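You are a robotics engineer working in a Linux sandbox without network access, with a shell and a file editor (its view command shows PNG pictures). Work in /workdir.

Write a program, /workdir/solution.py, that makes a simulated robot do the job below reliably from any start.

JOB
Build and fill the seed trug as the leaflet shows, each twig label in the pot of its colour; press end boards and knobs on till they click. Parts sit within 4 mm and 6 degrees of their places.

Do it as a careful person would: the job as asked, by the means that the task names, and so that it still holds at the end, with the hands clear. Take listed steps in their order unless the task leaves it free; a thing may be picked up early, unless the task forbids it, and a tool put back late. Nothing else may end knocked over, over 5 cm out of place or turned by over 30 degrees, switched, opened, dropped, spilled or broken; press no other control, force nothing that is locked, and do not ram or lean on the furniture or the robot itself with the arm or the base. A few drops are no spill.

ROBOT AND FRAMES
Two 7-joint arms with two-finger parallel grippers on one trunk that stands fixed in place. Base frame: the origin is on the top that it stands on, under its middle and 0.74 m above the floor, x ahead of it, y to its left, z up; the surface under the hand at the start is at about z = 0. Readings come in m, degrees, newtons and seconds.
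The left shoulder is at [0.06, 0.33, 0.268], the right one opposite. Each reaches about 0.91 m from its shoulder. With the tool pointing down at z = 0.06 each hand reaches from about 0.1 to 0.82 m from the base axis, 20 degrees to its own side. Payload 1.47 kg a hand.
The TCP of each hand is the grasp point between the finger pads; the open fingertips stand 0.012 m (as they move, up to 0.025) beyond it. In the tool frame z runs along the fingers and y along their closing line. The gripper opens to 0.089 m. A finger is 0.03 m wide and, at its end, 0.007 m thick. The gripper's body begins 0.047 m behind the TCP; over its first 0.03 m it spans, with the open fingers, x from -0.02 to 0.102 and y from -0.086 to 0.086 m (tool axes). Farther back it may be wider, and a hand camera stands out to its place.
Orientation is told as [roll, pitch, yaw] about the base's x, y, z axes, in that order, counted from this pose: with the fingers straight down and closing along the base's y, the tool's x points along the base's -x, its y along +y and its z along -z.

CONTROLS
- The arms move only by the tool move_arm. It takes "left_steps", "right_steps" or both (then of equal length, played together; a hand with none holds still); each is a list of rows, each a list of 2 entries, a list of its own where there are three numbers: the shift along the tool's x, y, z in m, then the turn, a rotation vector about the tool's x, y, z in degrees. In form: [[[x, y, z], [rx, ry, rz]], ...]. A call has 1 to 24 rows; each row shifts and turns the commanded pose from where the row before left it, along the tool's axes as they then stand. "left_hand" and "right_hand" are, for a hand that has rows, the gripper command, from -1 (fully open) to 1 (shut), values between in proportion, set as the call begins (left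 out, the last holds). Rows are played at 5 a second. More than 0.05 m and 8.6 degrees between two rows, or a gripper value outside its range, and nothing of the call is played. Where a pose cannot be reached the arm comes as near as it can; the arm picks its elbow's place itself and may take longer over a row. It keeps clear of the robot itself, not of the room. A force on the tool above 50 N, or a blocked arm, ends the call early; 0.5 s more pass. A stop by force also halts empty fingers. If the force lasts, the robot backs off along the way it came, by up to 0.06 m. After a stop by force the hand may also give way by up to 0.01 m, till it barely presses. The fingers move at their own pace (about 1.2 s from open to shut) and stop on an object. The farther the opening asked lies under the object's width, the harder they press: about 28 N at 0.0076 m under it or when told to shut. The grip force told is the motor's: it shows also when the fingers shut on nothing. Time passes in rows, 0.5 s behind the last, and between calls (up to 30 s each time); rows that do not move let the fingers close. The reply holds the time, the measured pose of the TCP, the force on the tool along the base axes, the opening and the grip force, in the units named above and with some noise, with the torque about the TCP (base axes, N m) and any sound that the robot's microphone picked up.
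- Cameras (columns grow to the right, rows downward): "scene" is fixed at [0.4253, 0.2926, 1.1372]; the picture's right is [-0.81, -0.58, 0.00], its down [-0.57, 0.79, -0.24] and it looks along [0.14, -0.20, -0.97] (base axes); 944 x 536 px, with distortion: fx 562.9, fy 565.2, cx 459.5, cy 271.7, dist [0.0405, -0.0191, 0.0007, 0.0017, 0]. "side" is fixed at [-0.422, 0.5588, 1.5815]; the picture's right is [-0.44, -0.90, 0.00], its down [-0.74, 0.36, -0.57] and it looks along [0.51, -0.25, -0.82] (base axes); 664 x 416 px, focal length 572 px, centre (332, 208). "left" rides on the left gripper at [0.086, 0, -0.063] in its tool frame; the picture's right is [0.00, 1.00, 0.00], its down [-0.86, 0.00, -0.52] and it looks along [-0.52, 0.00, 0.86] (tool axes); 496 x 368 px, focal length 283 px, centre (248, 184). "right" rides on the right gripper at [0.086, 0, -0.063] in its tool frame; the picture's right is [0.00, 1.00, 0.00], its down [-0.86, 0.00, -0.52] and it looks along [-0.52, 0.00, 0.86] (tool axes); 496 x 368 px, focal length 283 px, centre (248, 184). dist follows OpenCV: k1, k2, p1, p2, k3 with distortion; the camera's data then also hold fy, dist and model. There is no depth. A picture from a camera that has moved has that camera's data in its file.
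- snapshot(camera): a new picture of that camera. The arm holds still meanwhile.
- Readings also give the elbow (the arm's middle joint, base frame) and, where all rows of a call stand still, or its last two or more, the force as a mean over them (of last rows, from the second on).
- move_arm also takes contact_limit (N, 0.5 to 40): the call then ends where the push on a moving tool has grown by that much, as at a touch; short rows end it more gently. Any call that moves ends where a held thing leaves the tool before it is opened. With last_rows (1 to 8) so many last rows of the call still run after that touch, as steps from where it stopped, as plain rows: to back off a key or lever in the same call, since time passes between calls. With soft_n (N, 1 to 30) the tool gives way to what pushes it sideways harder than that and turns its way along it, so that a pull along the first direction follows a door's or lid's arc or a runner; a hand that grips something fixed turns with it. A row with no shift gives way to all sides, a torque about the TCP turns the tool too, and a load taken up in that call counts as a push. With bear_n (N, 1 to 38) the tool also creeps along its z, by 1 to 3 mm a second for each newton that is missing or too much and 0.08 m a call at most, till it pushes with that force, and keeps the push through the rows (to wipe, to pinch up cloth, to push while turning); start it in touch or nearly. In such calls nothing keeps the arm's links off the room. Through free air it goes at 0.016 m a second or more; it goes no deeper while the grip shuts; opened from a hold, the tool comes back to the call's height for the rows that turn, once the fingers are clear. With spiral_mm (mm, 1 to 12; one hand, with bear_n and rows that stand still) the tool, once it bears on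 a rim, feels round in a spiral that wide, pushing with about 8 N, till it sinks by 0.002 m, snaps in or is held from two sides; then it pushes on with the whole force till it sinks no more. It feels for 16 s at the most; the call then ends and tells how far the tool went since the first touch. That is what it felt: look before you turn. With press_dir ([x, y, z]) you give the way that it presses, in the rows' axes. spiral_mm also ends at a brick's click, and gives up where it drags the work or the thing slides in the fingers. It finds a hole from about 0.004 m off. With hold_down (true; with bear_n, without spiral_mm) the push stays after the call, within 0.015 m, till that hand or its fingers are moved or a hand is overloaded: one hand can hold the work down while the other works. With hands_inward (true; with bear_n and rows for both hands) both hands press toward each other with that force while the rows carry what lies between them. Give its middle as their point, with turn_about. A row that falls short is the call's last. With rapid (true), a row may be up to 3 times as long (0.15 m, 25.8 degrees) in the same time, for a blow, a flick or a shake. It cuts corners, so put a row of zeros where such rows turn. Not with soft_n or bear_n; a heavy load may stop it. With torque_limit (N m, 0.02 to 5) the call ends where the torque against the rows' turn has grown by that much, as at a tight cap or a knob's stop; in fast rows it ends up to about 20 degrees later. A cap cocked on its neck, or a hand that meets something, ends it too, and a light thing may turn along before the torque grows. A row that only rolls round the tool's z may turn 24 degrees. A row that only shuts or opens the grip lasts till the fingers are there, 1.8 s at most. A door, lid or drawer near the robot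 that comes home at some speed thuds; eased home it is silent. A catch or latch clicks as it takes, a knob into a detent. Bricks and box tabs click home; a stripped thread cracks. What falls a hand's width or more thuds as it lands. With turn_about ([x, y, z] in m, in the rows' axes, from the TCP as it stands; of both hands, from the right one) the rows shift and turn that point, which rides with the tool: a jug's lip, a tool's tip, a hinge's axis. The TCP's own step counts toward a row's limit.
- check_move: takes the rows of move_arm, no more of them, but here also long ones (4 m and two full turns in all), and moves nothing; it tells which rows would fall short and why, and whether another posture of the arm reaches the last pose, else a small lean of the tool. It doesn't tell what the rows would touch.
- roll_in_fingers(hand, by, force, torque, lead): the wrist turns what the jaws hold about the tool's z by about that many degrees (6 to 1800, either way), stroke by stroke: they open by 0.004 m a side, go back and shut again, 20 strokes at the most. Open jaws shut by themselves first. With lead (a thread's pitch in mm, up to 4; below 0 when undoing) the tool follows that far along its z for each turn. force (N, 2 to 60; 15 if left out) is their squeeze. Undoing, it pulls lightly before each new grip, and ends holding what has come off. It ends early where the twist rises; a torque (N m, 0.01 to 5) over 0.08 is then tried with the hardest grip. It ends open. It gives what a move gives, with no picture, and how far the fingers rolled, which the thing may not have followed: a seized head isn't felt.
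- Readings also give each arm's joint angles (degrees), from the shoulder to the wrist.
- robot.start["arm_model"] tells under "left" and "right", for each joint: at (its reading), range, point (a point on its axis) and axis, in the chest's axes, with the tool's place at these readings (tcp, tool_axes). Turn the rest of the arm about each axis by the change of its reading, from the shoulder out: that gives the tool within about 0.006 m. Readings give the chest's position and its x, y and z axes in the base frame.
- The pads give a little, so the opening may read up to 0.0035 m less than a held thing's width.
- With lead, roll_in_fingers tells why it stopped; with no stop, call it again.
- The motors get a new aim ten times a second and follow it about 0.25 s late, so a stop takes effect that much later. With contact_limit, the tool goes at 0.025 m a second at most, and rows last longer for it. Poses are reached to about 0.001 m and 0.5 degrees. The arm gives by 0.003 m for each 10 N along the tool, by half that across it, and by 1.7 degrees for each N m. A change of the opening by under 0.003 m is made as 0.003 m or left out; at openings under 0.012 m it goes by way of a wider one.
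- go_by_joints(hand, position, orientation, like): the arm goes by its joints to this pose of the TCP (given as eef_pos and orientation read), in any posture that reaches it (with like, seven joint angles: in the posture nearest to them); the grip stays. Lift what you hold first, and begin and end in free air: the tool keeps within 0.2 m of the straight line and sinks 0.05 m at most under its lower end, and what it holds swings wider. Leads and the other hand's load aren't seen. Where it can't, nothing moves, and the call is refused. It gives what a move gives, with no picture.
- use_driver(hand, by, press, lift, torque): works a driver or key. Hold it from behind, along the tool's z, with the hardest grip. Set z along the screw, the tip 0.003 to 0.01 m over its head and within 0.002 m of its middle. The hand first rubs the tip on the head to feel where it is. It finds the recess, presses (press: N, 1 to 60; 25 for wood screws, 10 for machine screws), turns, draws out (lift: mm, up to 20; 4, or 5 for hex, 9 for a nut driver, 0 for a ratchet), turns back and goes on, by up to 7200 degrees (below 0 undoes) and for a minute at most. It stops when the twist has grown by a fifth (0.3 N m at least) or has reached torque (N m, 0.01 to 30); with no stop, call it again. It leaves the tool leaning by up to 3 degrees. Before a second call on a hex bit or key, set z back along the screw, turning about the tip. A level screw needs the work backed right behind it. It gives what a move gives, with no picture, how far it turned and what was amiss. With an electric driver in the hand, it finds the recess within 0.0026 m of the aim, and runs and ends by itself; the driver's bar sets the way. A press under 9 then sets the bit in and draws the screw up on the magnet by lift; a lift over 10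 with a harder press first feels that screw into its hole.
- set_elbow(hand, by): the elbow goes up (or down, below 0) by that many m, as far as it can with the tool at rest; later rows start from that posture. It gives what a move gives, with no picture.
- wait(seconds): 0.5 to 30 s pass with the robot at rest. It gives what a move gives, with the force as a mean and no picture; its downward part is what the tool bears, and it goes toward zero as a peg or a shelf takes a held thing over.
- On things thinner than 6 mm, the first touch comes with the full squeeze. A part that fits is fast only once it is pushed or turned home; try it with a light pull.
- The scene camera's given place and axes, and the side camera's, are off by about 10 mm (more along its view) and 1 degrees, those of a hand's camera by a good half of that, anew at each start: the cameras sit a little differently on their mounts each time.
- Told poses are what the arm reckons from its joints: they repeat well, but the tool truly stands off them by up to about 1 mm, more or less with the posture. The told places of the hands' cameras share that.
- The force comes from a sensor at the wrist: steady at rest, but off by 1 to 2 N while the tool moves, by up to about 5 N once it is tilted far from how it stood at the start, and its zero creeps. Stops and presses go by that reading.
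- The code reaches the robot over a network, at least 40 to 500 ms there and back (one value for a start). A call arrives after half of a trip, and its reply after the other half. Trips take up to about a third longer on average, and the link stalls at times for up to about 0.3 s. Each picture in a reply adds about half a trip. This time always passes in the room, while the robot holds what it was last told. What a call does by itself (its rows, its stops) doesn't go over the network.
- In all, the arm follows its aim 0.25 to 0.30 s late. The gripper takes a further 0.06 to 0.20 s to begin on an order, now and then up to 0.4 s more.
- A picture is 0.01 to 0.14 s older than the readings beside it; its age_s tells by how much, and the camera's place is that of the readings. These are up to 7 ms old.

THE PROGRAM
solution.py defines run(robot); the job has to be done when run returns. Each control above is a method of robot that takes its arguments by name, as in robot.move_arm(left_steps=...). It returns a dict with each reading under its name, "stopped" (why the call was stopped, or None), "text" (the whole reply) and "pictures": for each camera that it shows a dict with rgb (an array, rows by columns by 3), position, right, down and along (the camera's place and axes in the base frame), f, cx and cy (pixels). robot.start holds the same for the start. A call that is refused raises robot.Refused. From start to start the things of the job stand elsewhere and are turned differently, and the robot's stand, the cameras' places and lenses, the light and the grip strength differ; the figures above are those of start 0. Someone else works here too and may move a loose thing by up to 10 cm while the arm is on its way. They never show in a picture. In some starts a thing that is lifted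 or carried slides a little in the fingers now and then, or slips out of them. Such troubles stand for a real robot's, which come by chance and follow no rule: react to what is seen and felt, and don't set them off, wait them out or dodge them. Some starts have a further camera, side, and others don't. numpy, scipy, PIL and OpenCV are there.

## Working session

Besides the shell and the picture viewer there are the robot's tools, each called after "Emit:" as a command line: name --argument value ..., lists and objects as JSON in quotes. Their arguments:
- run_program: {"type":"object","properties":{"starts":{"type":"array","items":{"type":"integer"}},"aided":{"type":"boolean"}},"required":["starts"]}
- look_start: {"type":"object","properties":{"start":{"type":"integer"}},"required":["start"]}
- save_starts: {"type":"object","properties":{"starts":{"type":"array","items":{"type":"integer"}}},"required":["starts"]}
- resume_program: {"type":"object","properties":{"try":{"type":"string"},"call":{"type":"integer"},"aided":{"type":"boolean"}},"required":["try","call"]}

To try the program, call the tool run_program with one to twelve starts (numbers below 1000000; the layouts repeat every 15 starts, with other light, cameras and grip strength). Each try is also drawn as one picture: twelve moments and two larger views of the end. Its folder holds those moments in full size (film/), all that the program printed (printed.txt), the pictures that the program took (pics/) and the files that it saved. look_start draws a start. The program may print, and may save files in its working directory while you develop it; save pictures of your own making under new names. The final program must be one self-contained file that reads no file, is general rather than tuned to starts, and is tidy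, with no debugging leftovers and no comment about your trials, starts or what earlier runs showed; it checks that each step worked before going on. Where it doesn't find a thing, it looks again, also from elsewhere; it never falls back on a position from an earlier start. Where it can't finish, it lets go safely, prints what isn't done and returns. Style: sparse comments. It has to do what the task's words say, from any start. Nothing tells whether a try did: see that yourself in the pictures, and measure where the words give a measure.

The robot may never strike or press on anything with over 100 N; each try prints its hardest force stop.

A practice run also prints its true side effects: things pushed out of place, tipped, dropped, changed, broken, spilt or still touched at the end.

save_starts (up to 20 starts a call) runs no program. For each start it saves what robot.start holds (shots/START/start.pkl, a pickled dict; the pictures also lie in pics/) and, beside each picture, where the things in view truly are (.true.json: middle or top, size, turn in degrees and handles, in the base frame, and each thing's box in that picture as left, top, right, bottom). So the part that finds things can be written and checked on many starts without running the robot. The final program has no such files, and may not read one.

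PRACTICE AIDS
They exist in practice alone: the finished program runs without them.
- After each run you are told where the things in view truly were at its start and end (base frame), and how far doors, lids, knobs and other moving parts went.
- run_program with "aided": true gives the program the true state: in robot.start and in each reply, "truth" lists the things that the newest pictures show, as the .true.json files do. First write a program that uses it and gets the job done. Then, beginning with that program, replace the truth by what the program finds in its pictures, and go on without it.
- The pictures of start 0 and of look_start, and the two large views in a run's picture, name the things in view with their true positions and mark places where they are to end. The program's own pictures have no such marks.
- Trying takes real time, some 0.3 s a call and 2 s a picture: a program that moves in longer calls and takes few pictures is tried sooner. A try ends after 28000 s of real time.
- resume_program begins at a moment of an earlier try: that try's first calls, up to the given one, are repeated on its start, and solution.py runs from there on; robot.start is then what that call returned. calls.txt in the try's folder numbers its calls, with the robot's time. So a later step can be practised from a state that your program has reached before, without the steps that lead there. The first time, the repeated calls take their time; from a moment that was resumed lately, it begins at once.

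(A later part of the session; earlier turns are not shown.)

```bash
cd /workdir && cat src/80_job.py
```

```text
# ---------------------------------------------------------------- the job

GATES = {END: [0.019], SLAT: [0.042], PLATE: [0.125, 0.026], POT: [0.032], LABEL: [0.043], HANDLE: [0.028],
         KNOB: [0.016]}
BOARDS = (END, SLAT, HANDLE)
SEATED = {END: 0.004, SLAT: 0.003, PLATE: 0.003, POT: 0.004, LABEL: 0.008, HANDLE: 0.003, KNOB: 0.005}


class Awkward(Trouble):
    """A part cannot be put in as it is held."""


class Place:
    """Where a part is to go: a seat in the frame of what will carry it, or a pose on the table."""

    def __init__(self, shape, carrier, seat, colour=""):
        self.shape, self.carrier, self.seat, self.colour = shape, carrier, seat, colour
        self.gates = GATES[shape] if carrier else [0.015]
        self.thing = None
        self.loose = bool(carrier) and carrier.shape is FLOOR and shape in PUSHES

    def __str__(self):
        return f"{self.colour} {self.shape.name}".strip()

    @property
    def pose(self):
        return self.carrier.pose @ self.seat if self.carrier else self.seat

    def fits(self, thing, leeway=1.0):
        pose = nearest_turn(self.pose, thing.shape, thing.pose)
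        off = np.linalg.norm(apply(pose, thing.shape.heart) - apply(thing.pose, thing.shape.heart))
        leeway *= 1.6 if thing.shape is LABEL else 1.0
        return off < 0.0035 * leeway and angle_between(pose, thing.pose) < 5 * leeway


def leaflet_steps(floor, pots):
    return [*[Place(END, floor, flat(x, 0, 0.014, 90)) for x in (-0.105, 0.105)],
            *[Place(SLAT, floor, shift(0, y, 0.0155)) for y in (0.0702, -0.0702)],
            Place(PLATE, floor, shift(z=0.032)),
            *[Place(POT, floor, shift(x * MM, y * MM, 0.014), colour) for colour, (x, y) in POT_PLACES.items()],
            *[Place(LABEL, pots[colour], shift(z=0.012), colour) for colour in POT_PLACES],
            Place(HANDLE, floor, shift(z=0.126)),
            *[Place(KNOB, floor, shift(x, 0, 0.138)) for x in (-0.105, 0.105)]]


class Job:
    def __init__(self, robot):
        self.bench = Bench(robot)
        self.steps = []

    def prepare(self):
        self.bench.survey()
        self.steps = leaflet_steps(self.bench.all_of(FLOOR)[0], {pot.colour: pot for pot in self.bench.all_of(POT)})

    # ------------------------------------------------------------ planning

    def resting_places(self, thing, *further):
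        """Places at which a part can be put down for a while, the handiest first."""
        bench, shape = self.bench, thing.shape
        yield from (Place(shape, rack, seat) for rack, seat in bench.free_seats(shape))
        for hand in bench.hands:
            if not hand.held:
                hand.park()
        spots, bare = bench.picture().bare_table()
        obstacles = bench.clutter(thing)
        for rest in [rest for rest in RESTS[shape] if shape is not PLATE or not rest[2, 3]] + list(further):
            yaws = range(0, 360, 30) if shape.repeat or lean_of(rest) > 1 else [0]
            poses = np.array([flat(*spot, yaw) @ rest for spot in spots[bare > 0.035][::23] for yaw in yaws])
            points = shape.edges["point"][:60] @ poses[:, :3, :3].transpose(0, 2, 1) + poses[:, None, :3, 3]
            cells = np.rint((points[..., :2] - spots[0, :2]) / 0.005).astype(int) @ [1, len(np.unique(spots[:, 0]))]
            margin = bare[cells.clip(0, len(bare) - 1)].min(1)
            poses, margin = poses[margin > 0.015], margin[margin > 0.015]
            reach = np.min([np.linalg.norm(poses[:, :2, 3] - hand.arm.shoulder[:2], axis=1) for hand in bench.hands], 0)
            costs = (abs(reach - 0.5) + 0.2 * np.linalg.norm(poses[:, :3, 3] - thing.pose[:3, 3], axis=1)
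                     - 3 * np.minimum(margin, 0.06) + 0.05 * CHANCE.random(len(poses)))
            for pose in poses[np.argsort(costs)[:60]]:
                if gaps_at(shape.boxes, pose, obstacles, 0.02)[0] > 0.012:
                    yield Place(shape, None, pose)

    def access(self, thing, pose=None, elbow=0.008):
        """How a thing can be left at a pose, or taken where it is."""
        obstacles = self.bench.obstacles(thing)
        if pose is not None:
            return Access(thing, pose, obstacles, False, elbow)
        access = Access(thing, thing.pose, obstacles, True, elbow)
        if has_fallen(thing.pose) or access.open_to(self.bench.hands):
            return access
        return Access(thing, thing.pose, obstacles, True, elbow, flipped=True)

    def stopover(self, source, target):
        """A plan that brings a thing to where it is handier for the target, or more upright; and that place."""
        hands, thing = self.bench.hands, source.thing
        if source.open_to(hands):
            onward = [grasp for grasp in source.grasps if any(target.stands(hand, grasp) for hand in hands)]
            for stop in self.resting_places(thing):
                plan = best_plan(hands, source, self.access(thing, stop.pose))
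                if plan and (lean_of(thing.pose) - 45 > lean_of(stop.pose) > 45 or best_plan(
                        hands, Access(thing, stop.pose, target.obstacles, True, target.elbow), target, onward)):
                    return plan, stop
        return None

    def plan_for(self, things, place):
        """The best plan to bring one of the things to the place, or else to a stopover, and where it leads; or None.

        A board that has fallen over is taken up anyhow, for the other hand to take it over.
        """
        hands = self.bench.hands
        for elbow in (0.008, 0.002):
            pairs = [(self.access(thing, None, elbow), self.access(thing, place.pose, elbow)) for thing in things]
            plan = cheapest(best_plan(hands, *pair) for pair in pairs) or cheapest(
                best_plan(hands, source, source) for source, _ in pairs
                if place.shape in BOARDS and has_fallen(source.thing.pose))
            move = (plan, place) if plan else next(filter(None, (self.stopover(*pair) for pair in pairs)), None)
            if move:
                return move
        return None

    def meeting(self, giver, place):
        """A posture in which a hand can hold its part out to the other hand, and the other's plan; or None."""
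        thing, obstacles, taker = giver.held, self.bench.obstacles(giver.held), giver.other
        leans = [turn("x", roll) for roll in (0, 25, -25, 45, -45)] + [turn("y", pitch) for pitch in (40, -40, 90, -90)]
        poses = np.array([flat(x, y, z, yaw) @ lean for x in (0.4, 0.5, 0.6) for y in (-0.1, 0, 0.1)
                          for z in (0.22, 0.3) for yaw in range(0, 360, 15) for lean in leans])
        tools, tool = poses @ inverse(giver.grip), giver.tool_boxes()
        joints, fine = giver.arm.solve(tools)
        poses, tools, joints = poses[fine], tools[fine], joints[fine]
        gaps = np.min([room(tool, tools, obstacles), giver.arm_room(joints, obstacles),
                       giver.robot_room(joints, tool, taker.body(taker.parked))], 0)
        facing = tools[:, 1, 2] * np.sign(taker.arm.shoulder[1])
        costs = giver.dislike(joints) - facing + CHANCE.random(len(poses))
        target, found = self.access(thing, place.pose), []
        firm = GRASPS[thing.shape] + [grasp for grasp in FALLEN_GRASPS[thing.shape] if grasp.firm]
        onward = [grasp for grasp in firm if target.stands(taker, grasp)]
        for k in [k for k in np.argsort(costs) if gaps[k] > 0.04][:200]:
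            source = Access(thing, poses[k], obstacles + giver.body(joints[k]).grown(0.015), True)
            plan = best_plan([taker], source, target if onward else source, onward or GRASPS[thing.shape])
            if plan:
                found.append((joints[k], plan))
            if len(found) == 12:
                break
        return min(found, key=lambda meeting: meeting[1].cost, default=None)

    def stand_for(self, hand, place):
        """Where the hand has to be to leave its part at the place as it holds it now, broadside to the other hand."""
        def cost(stand):
            broadside = abs(stand.tool[:2, 1] @ unit((hand.other.arm.shoulder * [0, 1, 0] - stand.tool[:3, 3] / 2)[:2]))
            return stand.cost + abs(stand.joints - hand.joints).max() / 400 - 0.8 * broadside

        for elbow, grace in ((0.008, 0.0), (0.003, 0.002)):
            access = Access(hand.held, place.pose, self.bench.obstacles(hand.held), False, elbow, grace)
            stands = access.stands(hand, hand.grasp_as_held())
            if stands:
                return min(stands, key=cost)
        return None

    # ------------------------------------------------------------ taking

    def confirm(self, hand, thing):
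        """Makes sure by the hand's own camera that the thing is where the hand is heading."""
        bench, believed = self.bench, thing.pose
        view = bench.picture(hand)
        if thing is hand.other.held:
            hand.other.sight_load([view, bench.picture(hand.other)])
        elif thing not in bench.notice([view]) or not bench.place_by_sight(thing, [view], NUDGED):
            bench.lose(thing)
        if bench.lost or apart(thing.pose, believed) > 0.006 or angle_between(thing.pose, believed) > 8:
            raise Trouble(f"the {thing} is not where it was")

    def reach_down(self, hand, thing, grasp, stand):
        """Comes down on a thing, with a look from above and another from just over it; returns the tool's goal."""
        def goal(height=0.0):
            return raised(nearest_turn(thing.pose, thing.shape, stand.part) @ grasp.entry, height, stand.up)

        hand.prepare_fingers(grasp.wide)
        hand.approach(stand)
        self.confirm(hand, thing)
        top = (thing.boxes().corners() @ stand.up).max()
        tips = (finger_boxes(grasp.wide).at(goal()).corners() @ stand.up).min()
        over = np.clip(top + 0.008 - tips, 0.008, stand.rise * 0.8)
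        way = straight(hand.pose, goal(stand.rise * 0.9), 0.01)
        touched = hand.follow(way + straight(way[-1], goal(over), 0.005), contact_limit=4)
        if not touched:
            self.confirm(hand, thing)
            way = straight(hand.pose, goal(over * 0.8), 0.005)
            touched = hand.follow(way + straight(way[-1], goal(), 0.003), contact_limit=3)
        if not hand.is_at(goal(), 0.002 if touched and not has_fallen(thing.pose) else 0.005):
            hand.failed.append(stand.joints_above)
            raise Trouble(f"the fingers did not get to the {thing}")
        return goal()

    def pick(self, plan):
        """Takes a thing from where it rests, or out of the other hand."""
        hand, thing, grasp, giver = plan.hand, plan.thing, plan.grasp, plan.hand.other
        hand.arrive(self.reach_down(hand, thing, grasp, plan.take), 0.0013)
        if grasp.lean:
            # The higher finger only just gets down to the part, so the lower one is set on the table.
            hand.glide(raised(hand.pose, -0.004), MM, contact_limit=3)
        hand.set_opening(0.0)
        if abs(hand.opening - grasp.width + MM) > 0.004:
            hand.set_opening(grasp.wide)
            hand.failed.append(plan.take.joints_above)
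            if thing is not giver.held:
                self.bench.lose(thing)
            raise Trouble(f"the fingers missed the {thing}")
        thing.move(nearest_turn(thing.pose, thing.shape, plan.take.part))
        hand.take(thing, grasp)
        if thing is giver.held:
            giver.held = None
            giver.set_opening(giver.grasp.wide)
            giver.glide(giver.pose @ shift(z=-0.04), 0.008, contact_limit=5)
        hand.withdraw()
        self.sight_held(hand)

    def regrasp(self, hand, place):
        """Hands a part that is held awkwardly over to the other hand, or else puts it down to be taken anew."""
        meeting = hand.held.shape in BOARDS and hand.grasp not in GRASPS[hand.held.shape] and self.meeting(hand, place)
        if meeting:
            hand.travel(meeting[0])
            self.pick(meeting[1])
        else:
            self.set_down(hand)

    # ------------------------------------------------------------ putting

    def post_watcher(self, hand, place, stand):
        """Brings the other hand's camera to where it sees the held part go in; returns the hands that see it."""
        thing, bench = hand.held, self.bench
        poses = [raised(stand.part, height) for height in place.gates]
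        points = np.concatenate([apply(pose, thing.shape.edges["point"][:60]) for pose in poses])
        others = hand.body() + hand.body(stand.joints)
        screen = hand.body(hand.arm.solve(raised(stand.tool, place.gates[-1]), stand.joints)[0])

        def broadside(lenses):
            sight = unit(lenses[:, :3, 3] - points.mean(0))
            return 0.15 + abs(sight @ stand.tool[:3, 1])

        watcher = bench.go_to_look(bench.viewpoints(hand.other, points, (0.17, 0.22, 0.28, 0.36), (20, 32, 45, 58),
                                                    broadside, [thing], others, screen))
        return [watcher, hand] if watcher else [hand]

    def sight_held(self, hand, eyes=None, carrier=None):
        """Measures how the part sits in the fingers, and where it is against what is to carry it."""
        thing, bench = hand.held, self.bench
        views = [bench.picture(one) for one in eyes or [hand]]
        if carrier and carrier not in bench.notice(views):
            bench.lose(carrier)
            raise Trouble(f"the {carrier} is not where it was")
        hand.sight_load(views)
        if carrier:
            fit(views, {thing: hand.grip_slack(), carrier: NUDGED}, bench.things, (2.5, 1.5), axes={thing: hand.pose})
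            hand.grip = inverse(hand.pose) @ thing.pose
        return views

    def tool_for(self, hand, place, height=0.0):
        thing = hand.held
        return nearest_turn(raised(place.pose, height), thing.shape, thing.pose) @ inverse(hand.grip)

    def line_up(self, hand, place, gate, eyes):
        """Brings the held part by sight to a height right over its seat."""
        for _ in range(4):
            self.sight_held(hand, eyes, place.carrier)
            goal = self.tool_for(hand, place, gate)
            aside = np.linalg.norm((goal - hand.pose)[:2, 3]) + angle_between(hand.pose, goal) / 600
            off = np.hypot(aside, (goal - hand.pose)[2, 3])
            if aside > 0.012:
                raise Trouble(f"the {hand.held} is no longer over its place")
            if off > 0.0012:
                level = raised(goal, max(hand.pose[2, 3] - goal[2, 3], 0) * 0.8)
                way = straight(hand.pose, level, 0.005) if off > 0.01 else [hand.pose]
                hand.follow(way + straight(way[-1], goal, 0.005), contact_limit=6)
            if off < 0.004:
                break

    def height(self, hand, place):
        return hand.held.pose[2, 3] - place.pose[2, 3]

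    def lower(self, hand, place, height, enough):
        """Lowers the held part to a height over its seat, feeling round for the way in if it catches."""
        for catches in range(3):
            step = 0.002 if self.height(hand, place) - height < 0.05 else 0.004
            goal = raised(hand.pose, height - self.height(hand, place)) if catches else self.tool_for(hand, place, height)
            hand.glide(goal, step, contact_limit=5)
            if self.height(hand, place) > enough and catches < 2:
                hand.bear(9, spiral=3 * catches)
            if self.height(hand, place) <= enough:
                return True
        return False

    def insert(self, hand, place, eyes):
        gates = place.gates
        stages = [(gate, below, below + 0.004) for gate, below in zip(gates, gates[1:])]
        stages.append((gates[-1], -0.003, SEATED[place.shape]))
        for _ in range(3):
            for gate, below, enough in stages:
                if self.height(hand, place) > gate - 0.004:
                    self.line_up(hand, place, gate, eyes)
                if not self.lower(hand, place, below, enough):
                    break
            else:
                return
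            hand.glide(raised(hand.pose, gate + 0.002 - self.height(hand, place)), 0.005)
        raise Awkward(f"the {hand.held} does not go in")

    def press(self, hand, forces):
        """Bears down ever harder till there is a click."""
        clicks = self.bench.clicks
        for force in forces:
            if self.bench.clicks == clicks:
                hand.bear(force)

    def check(self, place, views, leeway=1.0):
        """Looks whether a part that was let go sits in its place, from further sides while there is doubt."""
        bench, thing = self.bench, place.thing
        slack = {thing: SETTLED, **({place.carrier: NUDGED} if place.carrier else {})}
        for heights, enough in ((None, 0.45), ((30, 45), 0.4), ((60, 75), 0.3)):
            if heights:
                with contextlib.suppress(Barred):
                    views = [*views, bench.look_at(outline_points(thing), (0.2, 0.26, 0.34), heights, but=[thing])]
            thing.move(nearest_turn(place.pose, thing.shape, thing.pose))
            fit(views, slack, bench.things, (6, 4, 2.5, 1.5))
            shows = support(views, [thing], bench.things)[0] > enough
            if shows and place.fits(thing, leeway):
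                return thing.move(nearest_turn(place.pose, thing.shape, thing.pose))
        place.thing = None
        if not shows:
            bench.lose(thing)
        raise Trouble(f"the {thing} does not sit right")

    def put(self, hand, place):
        thing, bench = hand.held, self.bench
        stand = self.stand_for(hand, place)
        if not stand:
            raise Awkward(f"the {thing} cannot be put in as it is held")
        hand.approach(stand)
        eyes = self.post_watcher(hand, place, stand)
        clicks = bench.clicks
        self.insert(hand, place, eyes)
        if place.loose:
            if bench.clicks == clicks and hand.grasp in GRASPS[thing.shape]:
                self.press(hand, (12, 17, 21, 25))
            place.loose = bench.clicks == clicks
        hand.held, place.thing = None, thing
        thing.rest_on(place.carrier)
        thing.move(nearest_turn(place.pose, thing.shape, thing.pose))
        hand.set_opening(hand.grasp.loose)
        hand.withdraw()
        self.check(place, [bench.picture(one) for one in eyes])

    def set_down(self, hand):
        """Puts the held part down anywhere, at worst just as it hangs in the fingers."""
        lowest = (hand.held.boxes() + finger_boxes(hand.grasp.loose).at(hand.pose)).bottom().min()
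        for place in self.resting_places(hand.held, shift(*-hand.held.pose[:2, 3], 0.002 - lowest) @ hand.held.pose):
            if self.stand_for(hand, place):
                return self.put(hand, place)
        raise Trouble(f"no place to put the {hand.held} down")

    def touch(self, access, pushes):
        """Comes down on a part with shut fingertips; returns the hand, or None if there is no way."""
        plan = best_plan(self.bench.hands, access, access, pushes)
        if not plan:
            return None
        plan.hand.prepare_fingers(0.0)
        plan.hand.approach(plan.take)
        plan.hand.glide(raised(plan.take.tool, 0.008), 0.005, contact_limit=5)
        plan.hand.glide(raised(plan.take.tool, -0.006), 0.002, contact_limit=5)
        return plan.hand

    def push_home(self, place):
        """Presses on a part's top till it clicks."""
        bench, thing, clicks = self.bench, place.thing, self.bench.clicks
        hand = self.touch(self.access(thing), PUSHES[thing.shape])
        if hand:
            self.press(hand, (14, 20, 26, 32, 38))
            hand.withdraw()
        place.loose = bench.clicks == clicks
        if place.loose:
            raise Stuck(f"the {thing} did not click")

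    def drag(self, thing):
        """Slides a part that cannot be taken where it lies to where it has more room."""
        bench, points = self.bench, apply(thing.pose, thing.shape.skin()[0])
        dots, clutter = Boxes([shift(*point) for point in points], 0 * points, 0 * points[:, 0]), bench.clutter(thing)

        def passing(boxes, way):
            return boxes.at([shift(*-way * part) for part in np.linspace(0, 1, 7)])

        def roominess(way):
            inward = ramp(np.linalg.norm((points + way - [0.5, 0, 0]) * [1, 1.3, 0], axis=1), 0.5, 0.35)
            return (dots.at(shift(*way)).gaps(clutter, 0.04) + 0.05 * inward).mean()

        least, pushes = min(dots.gaps(clutter).min(), 0) - MM, pushes_on(thing)
        ways = sorted(grid((-0.09, 0.1), (-0.09, 0.1), 0.01), key=roominess, reverse=True)
        for way in [way for way in ways if dots.gaps(passing(clutter, way)).min() > least][:30:3]:
            access = Access(thing, thing.pose, passing(bench.obstacles(thing), way), True, 0.035)
            access.poses = access.poses[:1]
            hand = self.touch(access, pushes)
            if hand:
                return hand.bear(5, rows=hand.rows_through(straight(hand.pose, shift(*way) @ hand.pose, 0.008)))

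    # ------------------------------------------------------------ the steps

    def recover(self, place):
        """Gets the hands into the clear and finds what has gone astray."""
        for hand in self.bench.hands:
            hand.withdraw()
        for thing in list(self.bench.lost):
            self.bench.locate(thing, [(place.carrier, place.seat)] if place.carrier and thing.shape is place.shape else [])

    def advance(self, place, things):
        """Makes the next move toward having a part fast in its place."""
        holder = next((hand for hand in self.bench.hands if hand.held), None)
        if place.thing:
            self.push_home(place)
        elif holder:
            try:
                self.put(holder, place)
            except Awkward as trouble:
                print(f"{place}: {trouble}")
                self.regrasp(holder, place)
        elif any(map(place.fits, things)):
            place.thing = next(filter(place.fits, things))
            place.thing.rest_on(place.carrier)
        elif move := self.plan_for(things, place):
            plan, stop = move
            self.pick(plan)
            if stop is not place:
                self.put(plan.hand, stop)
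        else:
            thing = things[CHANCE.integers(len(things))]
            if has_fallen(thing.pose) or not (thing.carrier or self.access(thing).open_to(self.bench.hands)):
                self.drag(thing)
            self.bench.lose(thing)
            raise Stuck(f"no way to take the {thing}")

    def parts_for(self, place):
        done = [step.thing for step in self.steps]
        return [thing for thing in self.bench.things + self.bench.lost
                if thing.shape is place.shape and thing.colour == place.colour and thing not in done]

    def mount(self, place, things):
        """Gets one of the things into the place, whatever goes wrong on the way."""
        for thing in things:
            if has_fallen(thing.pose) and thing in self.bench.things:
                self.bench.lose(thing)
        patience = 24
        while patience > 0:
            patience -= 1
            try:
                self.recover(place)
                self.advance(place, things)
            except Trouble as trouble:
                print(f"{place}: {trouble}")
                patience -= 6 * isinstance(trouble, Stuck)
            if place.thing and not place.loose:
                return
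        raise Trouble(f"gave up on the {place}")

    def fetch_early(self):
        """Brings nearer what could not be reached past the half-built trug."""
        bench = self.bench
        for k, place in enumerate(self.steps):
            gone = [thing for step in self.steps[:k + 1] for thing in bench.all_of(step.shape)]
            later = join([bench.obstacles(*gone), *[step.shape.boxes.at(step.pose) for step in self.steps[:k]]])
            for thing in self.parts_for(place):
                if not Access(thing, thing.pose, later, True, 0.016).open_to(bench.hands):
                    move = self.stopover(self.access(thing), Access(thing, place.pose, later))
                    if move:
                        self.mount(move[1], [thing])

    def inspect(self):
        """Looks the finished trug over from two sides."""
        bench, floor = self.bench, self.bench.all_of(FLOOR)[0]
        points, parts = outline_points(*floor.with_load()), floor.with_load()
        views = [bench.look_at(points, (0.27, 0.34, 0.42), (35, 45, 55), but=parts,
                               merit=lambda lenses: 1.2 + lenses[:, :3, 2] @ floor.pose[:3, 1] * side)
                 for side in (1, -1)]
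        bench.notice(views)
        for place in self.steps:
            try:
                self.check(place, views, 2.0)
            except Trouble as trouble:
                print(f"{place}: {trouble}")

    def undone(self):
        return [place for place in self.steps if not place.thing or place.loose]

    def build(self):
        self.prepare()
        self.fetch_early()
        for _ in range(3):
            for place in self.undone():
                self.mount(place, self.parts_for(place))
            self.inspect()
            if not self.undone():
                break

    def finish(self):
        """Puts down what is still held and takes the hands away."""
        for hand in self.bench.hands:
            with contextlib.suppress(Trouble):
                if hand.held:
                    self.set_down(hand)
        for hand in self.bench.hands * 2:
            with contextlib.suppress(Trouble):
                hand.park()


def run(robot):
    job = Job(robot)
    try:
        job.build()
    except Exception as trouble:
        print(f"Stopped: {trouble}.")
    job.finish()
    if not job.steps:
        print("Not done: no part of the trug is built.")
    elif job.undone():
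        print("Not done: " + ", ".join(map(str, job.undone())) + ".")
    else:
        print("The trug is built and filled.")
```

```bash
cd /workdir && cat src/60_bench.py
```

```text
# ---------------------------------------------------------------- knowing where things are

NEEDED = {FLOOR: 1, LEAFLET: 1, PLATE: 1, END_RACK: 1, SLAT_RACK: 1, HANDLE: 1, HOLDER: 1, POT: 6, KNOB: 2}
TALL = {LEAFLET: 265, END_RACK: 155, HOLDER: 95}


def nearest_turn(pose, shape, like):
    """Of the poses at which the shape looks the same, the one turned least from `like`."""
    rest = pose[:3, :3].T @ like[:3, :3]
    yaw = np.degrees(np.arctan2(rest[1, 0] - rest[0, 1], rest[0, 0] + rest[1, 1]))
    return pose @ turn("z", shape.repeat * round(yaw / shape.repeat) if shape.repeat else yaw)


def camera_poses(target, distances, heights):
    """Tool poses from all round that have the target a little above the middle of the hand camera's picture."""
    return np.array([flat(*target, bearing) @ turn("y", 270 - height) @ turn("z", roll)
                     @ shift(z=-distance) @ turn("x", -9) @ inverse(LENS)
                     for bearing in range(0, 360, 15) for height in heights for roll in (90, -90)
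                     for distance in distances])


class Bench:
    """The table with all that is on it, the cameras and the hands."""

    def __init__(self, robot):
        self.robot, self.state = robot, robot.start
        self.hands = [Hand(self, name) for name in HANDS]
        self.scene = Camera()
        self.things, self.lost = [], []
        self.berth, self.clicks = 0.045, 0

    def all_of(self, shape):
        return [thing for thing in self.things if thing.shape is shape]

    def taken(self, *but):
        return join([thing.boxes() for thing in self.things if thing not in but])

    def obstacles(self, *but):
        """The room that things take, and all the room that one not yet found might take."""
        heights = [TALL.get(shape, 50) for shape in self.missing()]
        heights += [max(50, thing.whole().boxes.corners()[..., 2].max() / MM) for thing in self.lost]
        return self.taken(*but) + WALLS + (block(*np.ravel(TABLE) / MM, 0, max(heights)) if heights else Boxes())

    def clutter(self, *but):
        """The obstacles and the robot's fixed parts."""
        return join([self.obstacles(*but), MAST, *[hand.arm.column for hand in self.hands]])

    def body(self):
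        return join([MAST, *[hand.body() for hand in self.hands]])

    def picture(self, hand=None):
        name = hand.name if hand else "scene"
        picture = self.robot.snapshot(camera=name)["pictures"][name]
        if not hand:
            return View(picture, self.scene, self.body().grown(0.01))
        return View(picture, hand.camera, join([MAST, hand.arm.column, hand.other.body(),
                                                finger_boxes(hand.opening).at(hand.pose)]).grown(1.2 * MM))

    def viewpoints(self, hand, points, distances, heights, merit, but, others, screen):
        """Postures from which the hand's camera sees the points, as (merit, hand, joints), the best first.

        The arm keeps clear of the boxes in `others`; those in `screen` stand in its light.
        """
        poses = camera_poses((points.min(0) + points.max(0)) / 2, distances, heights)
        poses = np.concatenate([poses, [hand.pose]])
        joints, fine = hand.arm.solve(poses)
        tool, obstacles = hand_boxes(FULL_OPENING) + finger_boxes(0.02), self.obstacles()
        fine &= joints[:, 3] > 45
        fine[fine] = room(tool, poses[fine], obstacles) >= self.berth
        poses, joints = poses[fine], joints[fine]
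        if not len(poses):
            return []
        elbow_room = hand.robot_room(joints, tool, others)
        fine = (hand.arm_room(joints, obstacles) >= self.berth) & (elbow_room > 0.035)
        lenses = poses @ LENS
        seen = (points - lenses[:, None, :3, 3]) @ lenses[:, :3, :3]
        across, down = seen[..., 0] / seen[..., 2], seen[..., 1] / seen[..., 2]
        framed = (seen[..., 2] > 0.05) & (abs(across) < 0.8) & (down > -0.58) & (down < 0.55)
        framed &= (down < 0.12) | (abs(across) < 0.33)
        worth = framed * (0.2 / np.maximum(seen[..., 2], 0.15)) ** 0.5
        way = abs(joints - hand.joints).max(1)
        bonus = merit(lenses) * (1 - way / 1200) * np.where(way < 25, 1.1, 1.0) * (0.7 + 5 * elbow_room)
        bonus /= 1 + hand.dislike(joints)
        hiding = solids([thing for thing in self.things if thing not in but]) + screen + MAST
        likely = [k for k in np.argsort(-worth.mean(1) * bonus) if fine[k]][:150]
        scores = {k: (worth[k] * ~hiding.hide(lenses[k, :3, 3], points)).mean() * bonus[k] for k in likely}
        chosen = []
        for k in sorted(scores, key=lambda k: -scores[k]):
            if scores[k] > 0.02 and all(abs(joints[k] - joints[other]).max() > 35 for other in chosen):
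                chosen.append(k)
        return [(scores[k], hand, joints[k]) for k in chosen[:5]]

    def go_to_look(self, viewpoints):
        """Brings a hand to the best of the viewpoints that it can get to; returns that hand, or None."""
        viewpoints = sorted(viewpoints, key=lambda viewpoint: -viewpoint[0])
        for k, (_, hand, joints) in enumerate(viewpoints + viewpoints[:2]):
            with contextlib.suppress(Barred):
                hand.prepare_fingers(FULL_OPENING)
                hand.travel(joints, thorough=k >= len(viewpoints))
                return hand
        return None

    def look_at(self, points, distances=(0.24, 0.32, 0.42), heights=(45, 60, 75), merit=lambda lenses: 1.0,
                hands=None, but=()):
        """A picture of the points by the free hand that sees them best."""
        others = {hand: hand.other.body_to_stay() for hand in hands or self.hands if not hand.held}
        hand = self.go_to_look([viewpoint for hand, other in others.items() for viewpoint
                                in self.viewpoints(hand, points, distances, heights, merit, but, other, other)])
        if not hand:
            raise Barred("no place to look from")
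        return self.picture(hand)

    def sweep(self, order):
        """Pictures of one patch of the table after another, from above and then from lower down."""
        patch = grid((-0.12, 0.13), (-0.12, 0.13), 0.04) + 0.02 * UP
        for heights in ((65, 80, 90), (40, 55)):
            for points in sorted((centre + patch for centre in grid((0.15, 0.9), (-0.25, 0.26), 0.24)), key=order):
                with contextlib.suppress(Barred):
                    yield self.look_at(points, (0.3, 0.38, 0.48), heights)

    def place_by_sight(self, thing, views, slack=RESTING):
        """Fits a thing and its load to the views: True if they bear it out, False if not, None if it hardly shows."""
        before = thing.pose
        if support(views, thing.with_load(), self.things)[1] < 12:
            return None
        fit(views, {thing: slack}, self.things, (6, 4, 2.5, 1.5))
        if support(views, thing.with_load(), self.things)[0] > 0.5:
            return True
        thing.move(before)
        return False

    def find_again(self, thing, views, near=True):
        """Searches the views for a thing that no longer stands where it did."""
        before = thing.pose
        covered = self.taken(*thing.with_load())
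        rest = turn("z", -yaw_of(before)) @ shift(*-before[:2, 3]) @ before
        for view in views:
            pose, score = view.find(thing.whole(), rest, covered, before[:3, 3] if near else None)
            if score > 0.5:
                thing.move(nearest_turn(pose, thing.shape, before))
                if self.place_by_sight(thing, views):
                    return True
                thing.move(before)
        return False

    def notice(self, views):
        """Brings what is believed up to date with the views; returns the things that they bear out."""
        seen = []
        for thing in self.things:
            if not thing.carrier and all(hand.held is not thing for hand in self.hands):
                before, distance = thing.pose, min(apart(view.pose, thing.pose) for view in views)
                there = self.place_by_sight(thing, views, NUDGED)
                if there or (there is False and self.find_again(thing, views)):
                    seen += thing.with_load()
                    if distance > thing.seen_from + 0.05 and apart(before, thing.pose) < 0.005:
                        thing.move(before)
                    else:
                        thing.seen_from = distance
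        for thing in seen:
            if thing.shape in PAINTED:
                thing.tints += [tint for view in views for tint in view.tint(thing, solids(self.things, thing))]
        return seen

    def take_stock(self, view, shapes=NEEDED):
        """Adds the things that are still missing and show in the view."""
        for shape in shapes:
            while shape in self.missing():
                rest = shift(z=PLATE_STAND if shape is PLATE else 0)
                thing = Thing(shape, rest)
                for part, place in STOCK.get(shape, []):
                    Thing(part, place, thing)
                pose, score = view.find(thing.whole(), rest, self.taken().grown(2 * MM))
                if score < (0.72 if shape.radius < 0.05 or shape is HANDLE else 0.5):
                    break
                thing.move(pose)
                self.things += thing.with_load()

    def missing(self):
        return [shape for shape, count in NEEDED.items() if len(self.all_of(shape)) < count]

    def forget(self, thing):
        self.things = [other for other in self.things if other not in thing.with_load()]

    def lose(self, thing):
        thing.rest_on(None)
        self.forget(thing)
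        self.lost.append(thing)

    def free_seats(self, shape):
        return [(rack, seat) for rack in self.things for part, seat in STOCK.get(rack.shape, [])
                if part is shape and all(apart(rack.pose @ seat, thing.pose) > 0.015 for thing in rack.load)]

    def spot(self, thing, views, around, seats):
        """Fits a lost thing to the views in every way in which it may lie; returns the best (share, pose, carrier)."""
        shape, covered, things = thing.whole(), self.taken(), self.things + thing.with_load()
        guesses = [(carrier.pose @ seat, NUDGED, carrier) for carrier, seat in self.free_seats(thing.shape) + seats]
        guesses += [(view.find(shape, rest, covered, around)[0], RESTING, None)
                    for rest in RESTS.get(thing.shape, [np.eye(4)]) for view in views[-2:]]
        if thing.shape in RESTS:
            guesses += [(pose, SETTLED, None) for pose in tumbled_poses(views, shape, around, self.things)]
        found = [(0.0, thing.pose, None)]
        for pose, slack, carrier in guesses:
            if pose is not None:
                thing.move(pose)
                fit(views, {thing: slack}, things, (8, 6, 4, 2.5, 1.5))
                share, count = support(views, thing.with_load(), things)
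                others = [other for other in self.things if other.shape is not HOLDER and other is not carrier]
                share -= solids(others).contain(apply(thing.pose, shape.skin()[0])).mean() + 0.08 * (slack is SETTLED)
                found.append((share * count / (count + 10), thing.pose, carrier))
        return max(found, key=lambda one: one[0])

    def search_round(self, thing, around, seats):
        """Looks for a lost thing round a spot, from one side after another; True once it is borne out from close by."""
        def novelty(lenses):
            sights = [unit(lenses[:, :3, 3] - around) @ unit(view.eye - around) for view in views]
            return 0.2 + ramp(np.max(sights, 0), 0.97, 0.6) if views else 1.0

        views, patch = [], around + grid((-0.1, 0.11), (-0.1, 0.11), 0.04) + 0.02 * UP
        for heights in ((75, 90), (45, 60), (45, 60), (30, 45)):
            with contextlib.suppress(Barred):
                views.append(self.look_at(patch, (0.26, 0.32, 0.4), heights, novelty))
                self.notice(views[-1:])
                share, pose, _ = self.spot(thing, views, around, seats) if len(views) > 1 else (0, None, None)
                if share > 0.4:
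                    thing.move(pose)
                    views.append(self.look_at(outline_points(thing), (0.2, 0.26, 0.34), (35, 50, 65), novelty))
                    share, pose, carrier = self.spot(thing, views, around, seats)
                if share > 0.56:
                    ways_up = [pose, pose @ shift(z=0.02) @ turn("y", 180)] if thing.shape is KNOB else [pose]
                    thing.move(max(ways_up, key=lambda up: sum(view.hollowness(up, self.taken()) for view in views)))
                    thing.rest_on(carrier)
                    return True
        return False

    def locate(self, thing, seats):
        """Searches for a lost thing, first round where it was last and then all over the table."""
        before = thing.pose
        last = apply(before, thing.shape.heart) * [1, 1, 0]

        def spots():
            yield last
            for view in self.sweep(lambda points: np.linalg.norm(points.mean(0) - last)):
                self.notice([view])
                found = [view.find(thing.whole(), rest, self.taken()) for rest in RESTS.get(thing.shape, [np.eye(4)])]
                pose, score = max(found, key=lambda one: one[1])
                if score > 0.55:
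                    yield apply(pose, thing.shape.heart) * [1, 1, 0]

        if not any(self.search_round(thing, around, seats) for around in spots()):
            thing.move(before)
            raise Stuck(f"the {thing} was not found")
        if thing.shape in (PLATE, HANDLE) and lean_of(thing.pose) > 120:
            thing.move(thing.pose @ shift(z=thing.shape.edges["point"][:, 2].max()) @ turn("x", 180))
        thing.move(nearest_turn(thing.pose, thing.shape, before))
        self.lost.remove(thing)
        self.things += thing.with_load()

    def make_sure_of(self, shape):
        """Finds a large thing anew with a hand's camera, first where it is believed to be; returns the view."""
        guesses = self.all_of(shape)
        for guess in guesses:
            self.forget(guess)

        def looks():
            for guess in guesses:
                front = guess.pose[:3, :3] @ (LEAFLET_FACE[:3, 2] if shape is LEAFLET else UP)
                with contextlib.suppress(Barred):
                    yield self.look_at(outline_points(guess), (0.38, 0.46, 0.54), (45, 60, 75),
                                       lambda lenses: ramp(-lenses[:, :3, 2] @ front, 0.4, 0.9))
            yield from self.sweep(lambda points: abs(points[:, 0].mean() - 0.5))

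        for view in looks():
            self.take_stock(view, [shape])
            if self.all_of(shape):
                return view
        raise Trouble(f"the {shape.name} was not found")

    def register(self, view, anchor):
        """Nudges a view whose camera is not yet set right till the anchor shows where it is believed to be."""
        def spread(some, scale):
            return some @ twist(CHANCE.normal(size=(len(some), 6)) * MOUNTING * scale / 2)

        sharp = anchor.whole()
        sharp.edges["depth"][::2] /= 3
        turned = np.array([anchor.pose @ turn("z", yaw) for yaw in range(-6, 7, 3)])
        shifts = np.concatenate([grid((-0.06, 0.06), (-0.06, 0.06), 0.007) + z * UP for z in np.linspace(-0.04, 0.04, 9)])
        seen = Thing(anchor.shape, best_pose({view: view.free_of(view.body)}, sharp, turned, shifts, spread)[0])
        fit([view], {seen: 2 * MOUNTING}, [seen], (8, 6, 4, 3, 2))
        view.nudge = view.nudge @ inverse(view.pose) @ anchor.pose @ inverse(seen.pose) @ view.pose
        return support([view], [anchor], [anchor])[0] > 0.6

    def calibrate(self, overview):
        """Sets the cameras right on their mounts by looking at the floor from several sides."""
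        floor = self.all_of(FLOOR)[0]
        views = []
        for hand in self.hands:
            own = []

            def novelty(lenses):
                likeness = [np.einsum("nij,ij->n", lenses[:, :3, :3], view.told[:3, :3]) for view in own]
                return 3.2 - np.max(likeness, 0).clip(0.3) if own else 1.0

            for _ in range(3):
                own.append(self.look_at(outline_points(floor), (0.27, 0.34, 0.42), (50, 65, 80), novelty, [hand], [floor]))
            views += own
        views = [view for view in [*views, overview] if self.register(view, floor)]
        cameras = [hand.camera for hand in self.hands]
        fit(views, {floor: RESTING * 2}, [floor], (2, 6, 4, 3, 2, 1.5), cameras + [self.scene])
        good = [view for view in views if support([view], [floor], [floor])[0] > 0.6
                and abs(untwist(view.nudge) / POSTURE).max() < 5]
        return views if all(sum(view.camera is camera for view in good) == 3 for camera in cameras) else None

    def adjust(self, views):
        """Refines the cameras' mounts and all places together."""
        fit(views, {thing: RESTING for thing in self.things if not thing.carrier}, self.things, (6, 6, 4, 3, 2, 1.5),
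            [hand.camera for hand in self.hands] + [self.scene])

    def right_way_round(self, floor, views):
        """The floor's pose with its back toward +y: by its grain, or else toward the leaflet or away from the robot."""
        grain = np.concatenate([[0.0], *[view.grain(floor.pose, solids(self.things, floor)) for view in views]]).mean()
        facing = floor.pose[:3, 1] @ (self.all_of(LEAFLET)[0].pose[:3, 1] + [1, 0, 0])
        return floor.pose @ turn("z", 0 if grain + 0.015 * np.sign(facing) > 0 else 180)

    def survey(self):
        """Finds every part, first in the scene camera's picture and then with the hands' cameras."""
        for hand in self.hands:
            hand.glide(raised(hand.pose, max(0.4 - hand.pose[2, 3], 0.01)), 0.03)
            hand.repose(hand.aloft)
            hand.repose(hand.parked)
        overview = self.picture()
        self.take_stock(overview)
        reading = self.make_sure_of(LEAFLET)
        for attempt in range(3):
            if attempt or not self.all_of(FLOOR):
                self.make_sure_of(FLOOR)
            views = self.calibrate(overview)
            if views:
                break
            for hand in self.hands:
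                hand.park()
            overview = self.picture()
        else:
            raise Trouble("the cameras could not be set right on the floor")
        self.things = self.all_of(FLOOR) + self.all_of(LEAFLET)
        for view in reversed(views):
            self.take_stock(view)
        self.adjust(views)
        self.berth = 0.02
        facing = self.right_way_round(self.all_of(FLOOR)[0], views)
        views.insert(0, reading)
        seen = [thing for view in views if view is not overview for thing in self.notice([view])]

        def well_seen(points):
            hiding = solids(self.things)
            return np.any([view.frames(points, 15) & ~(hiding + view.body).hide(view.eye, points) for view in views], 0)

        sweep = (view for _ in range(2) for view in self.sweep(lambda points: well_seen(points).mean()))
        for _ in range(80):
            unseen = [thing for thing in self.things if thing not in seen or (thing.shape in PAINTED and not thing.tints)]
            if any(thing.shape is LEAFLET for thing in unseen):
                view = self.make_sure_of(LEAFLET)
                seen += self.all_of(LEAFLET)
            elif unseen:
                thing = unseen[0].carrier or unseen[0]
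                view = self.look_at(outline_points(*thing.with_load()), but=thing.with_load())
                seen += self.notice([view])
                if thing not in seen:
                    self.forget(thing)
            elif self.missing():
                view = next(sweep, None)
                if not view:
                    break
                seen += self.notice([view])
            else:
                self.adjust(views)
                for floor in self.all_of(FLOOR):
                    floor.move(nearest_turn(floor.pose, FLOOR, facing))
                return self.name_colours()
            self.take_stock(view)
            views.append(view)
        raise Trouble("not found: " + ", ".join(shape.name for shape in self.missing()))

    def name_colours(self):
        for shape in PAINTED:
            things = self.all_of(shape)
            tints = [np.average([t[1:] for t in thing.tints], 0, [t[0] for t in thing.tints]) for thing in things]
            misses = np.linalg.norm(np.array(tints)[:, None] - list(PAINTS.values()), axis=2)
            for k, paint in zip(*linear_sum_assignment(misses ** 2)):
                things[k].colour = list(PAINTS)[paint]


def outline_points(*things):
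    return np.concatenate([apply(thing.pose, thing.shape.edges["point"][:90 // len(things)]) for thing in things])
```

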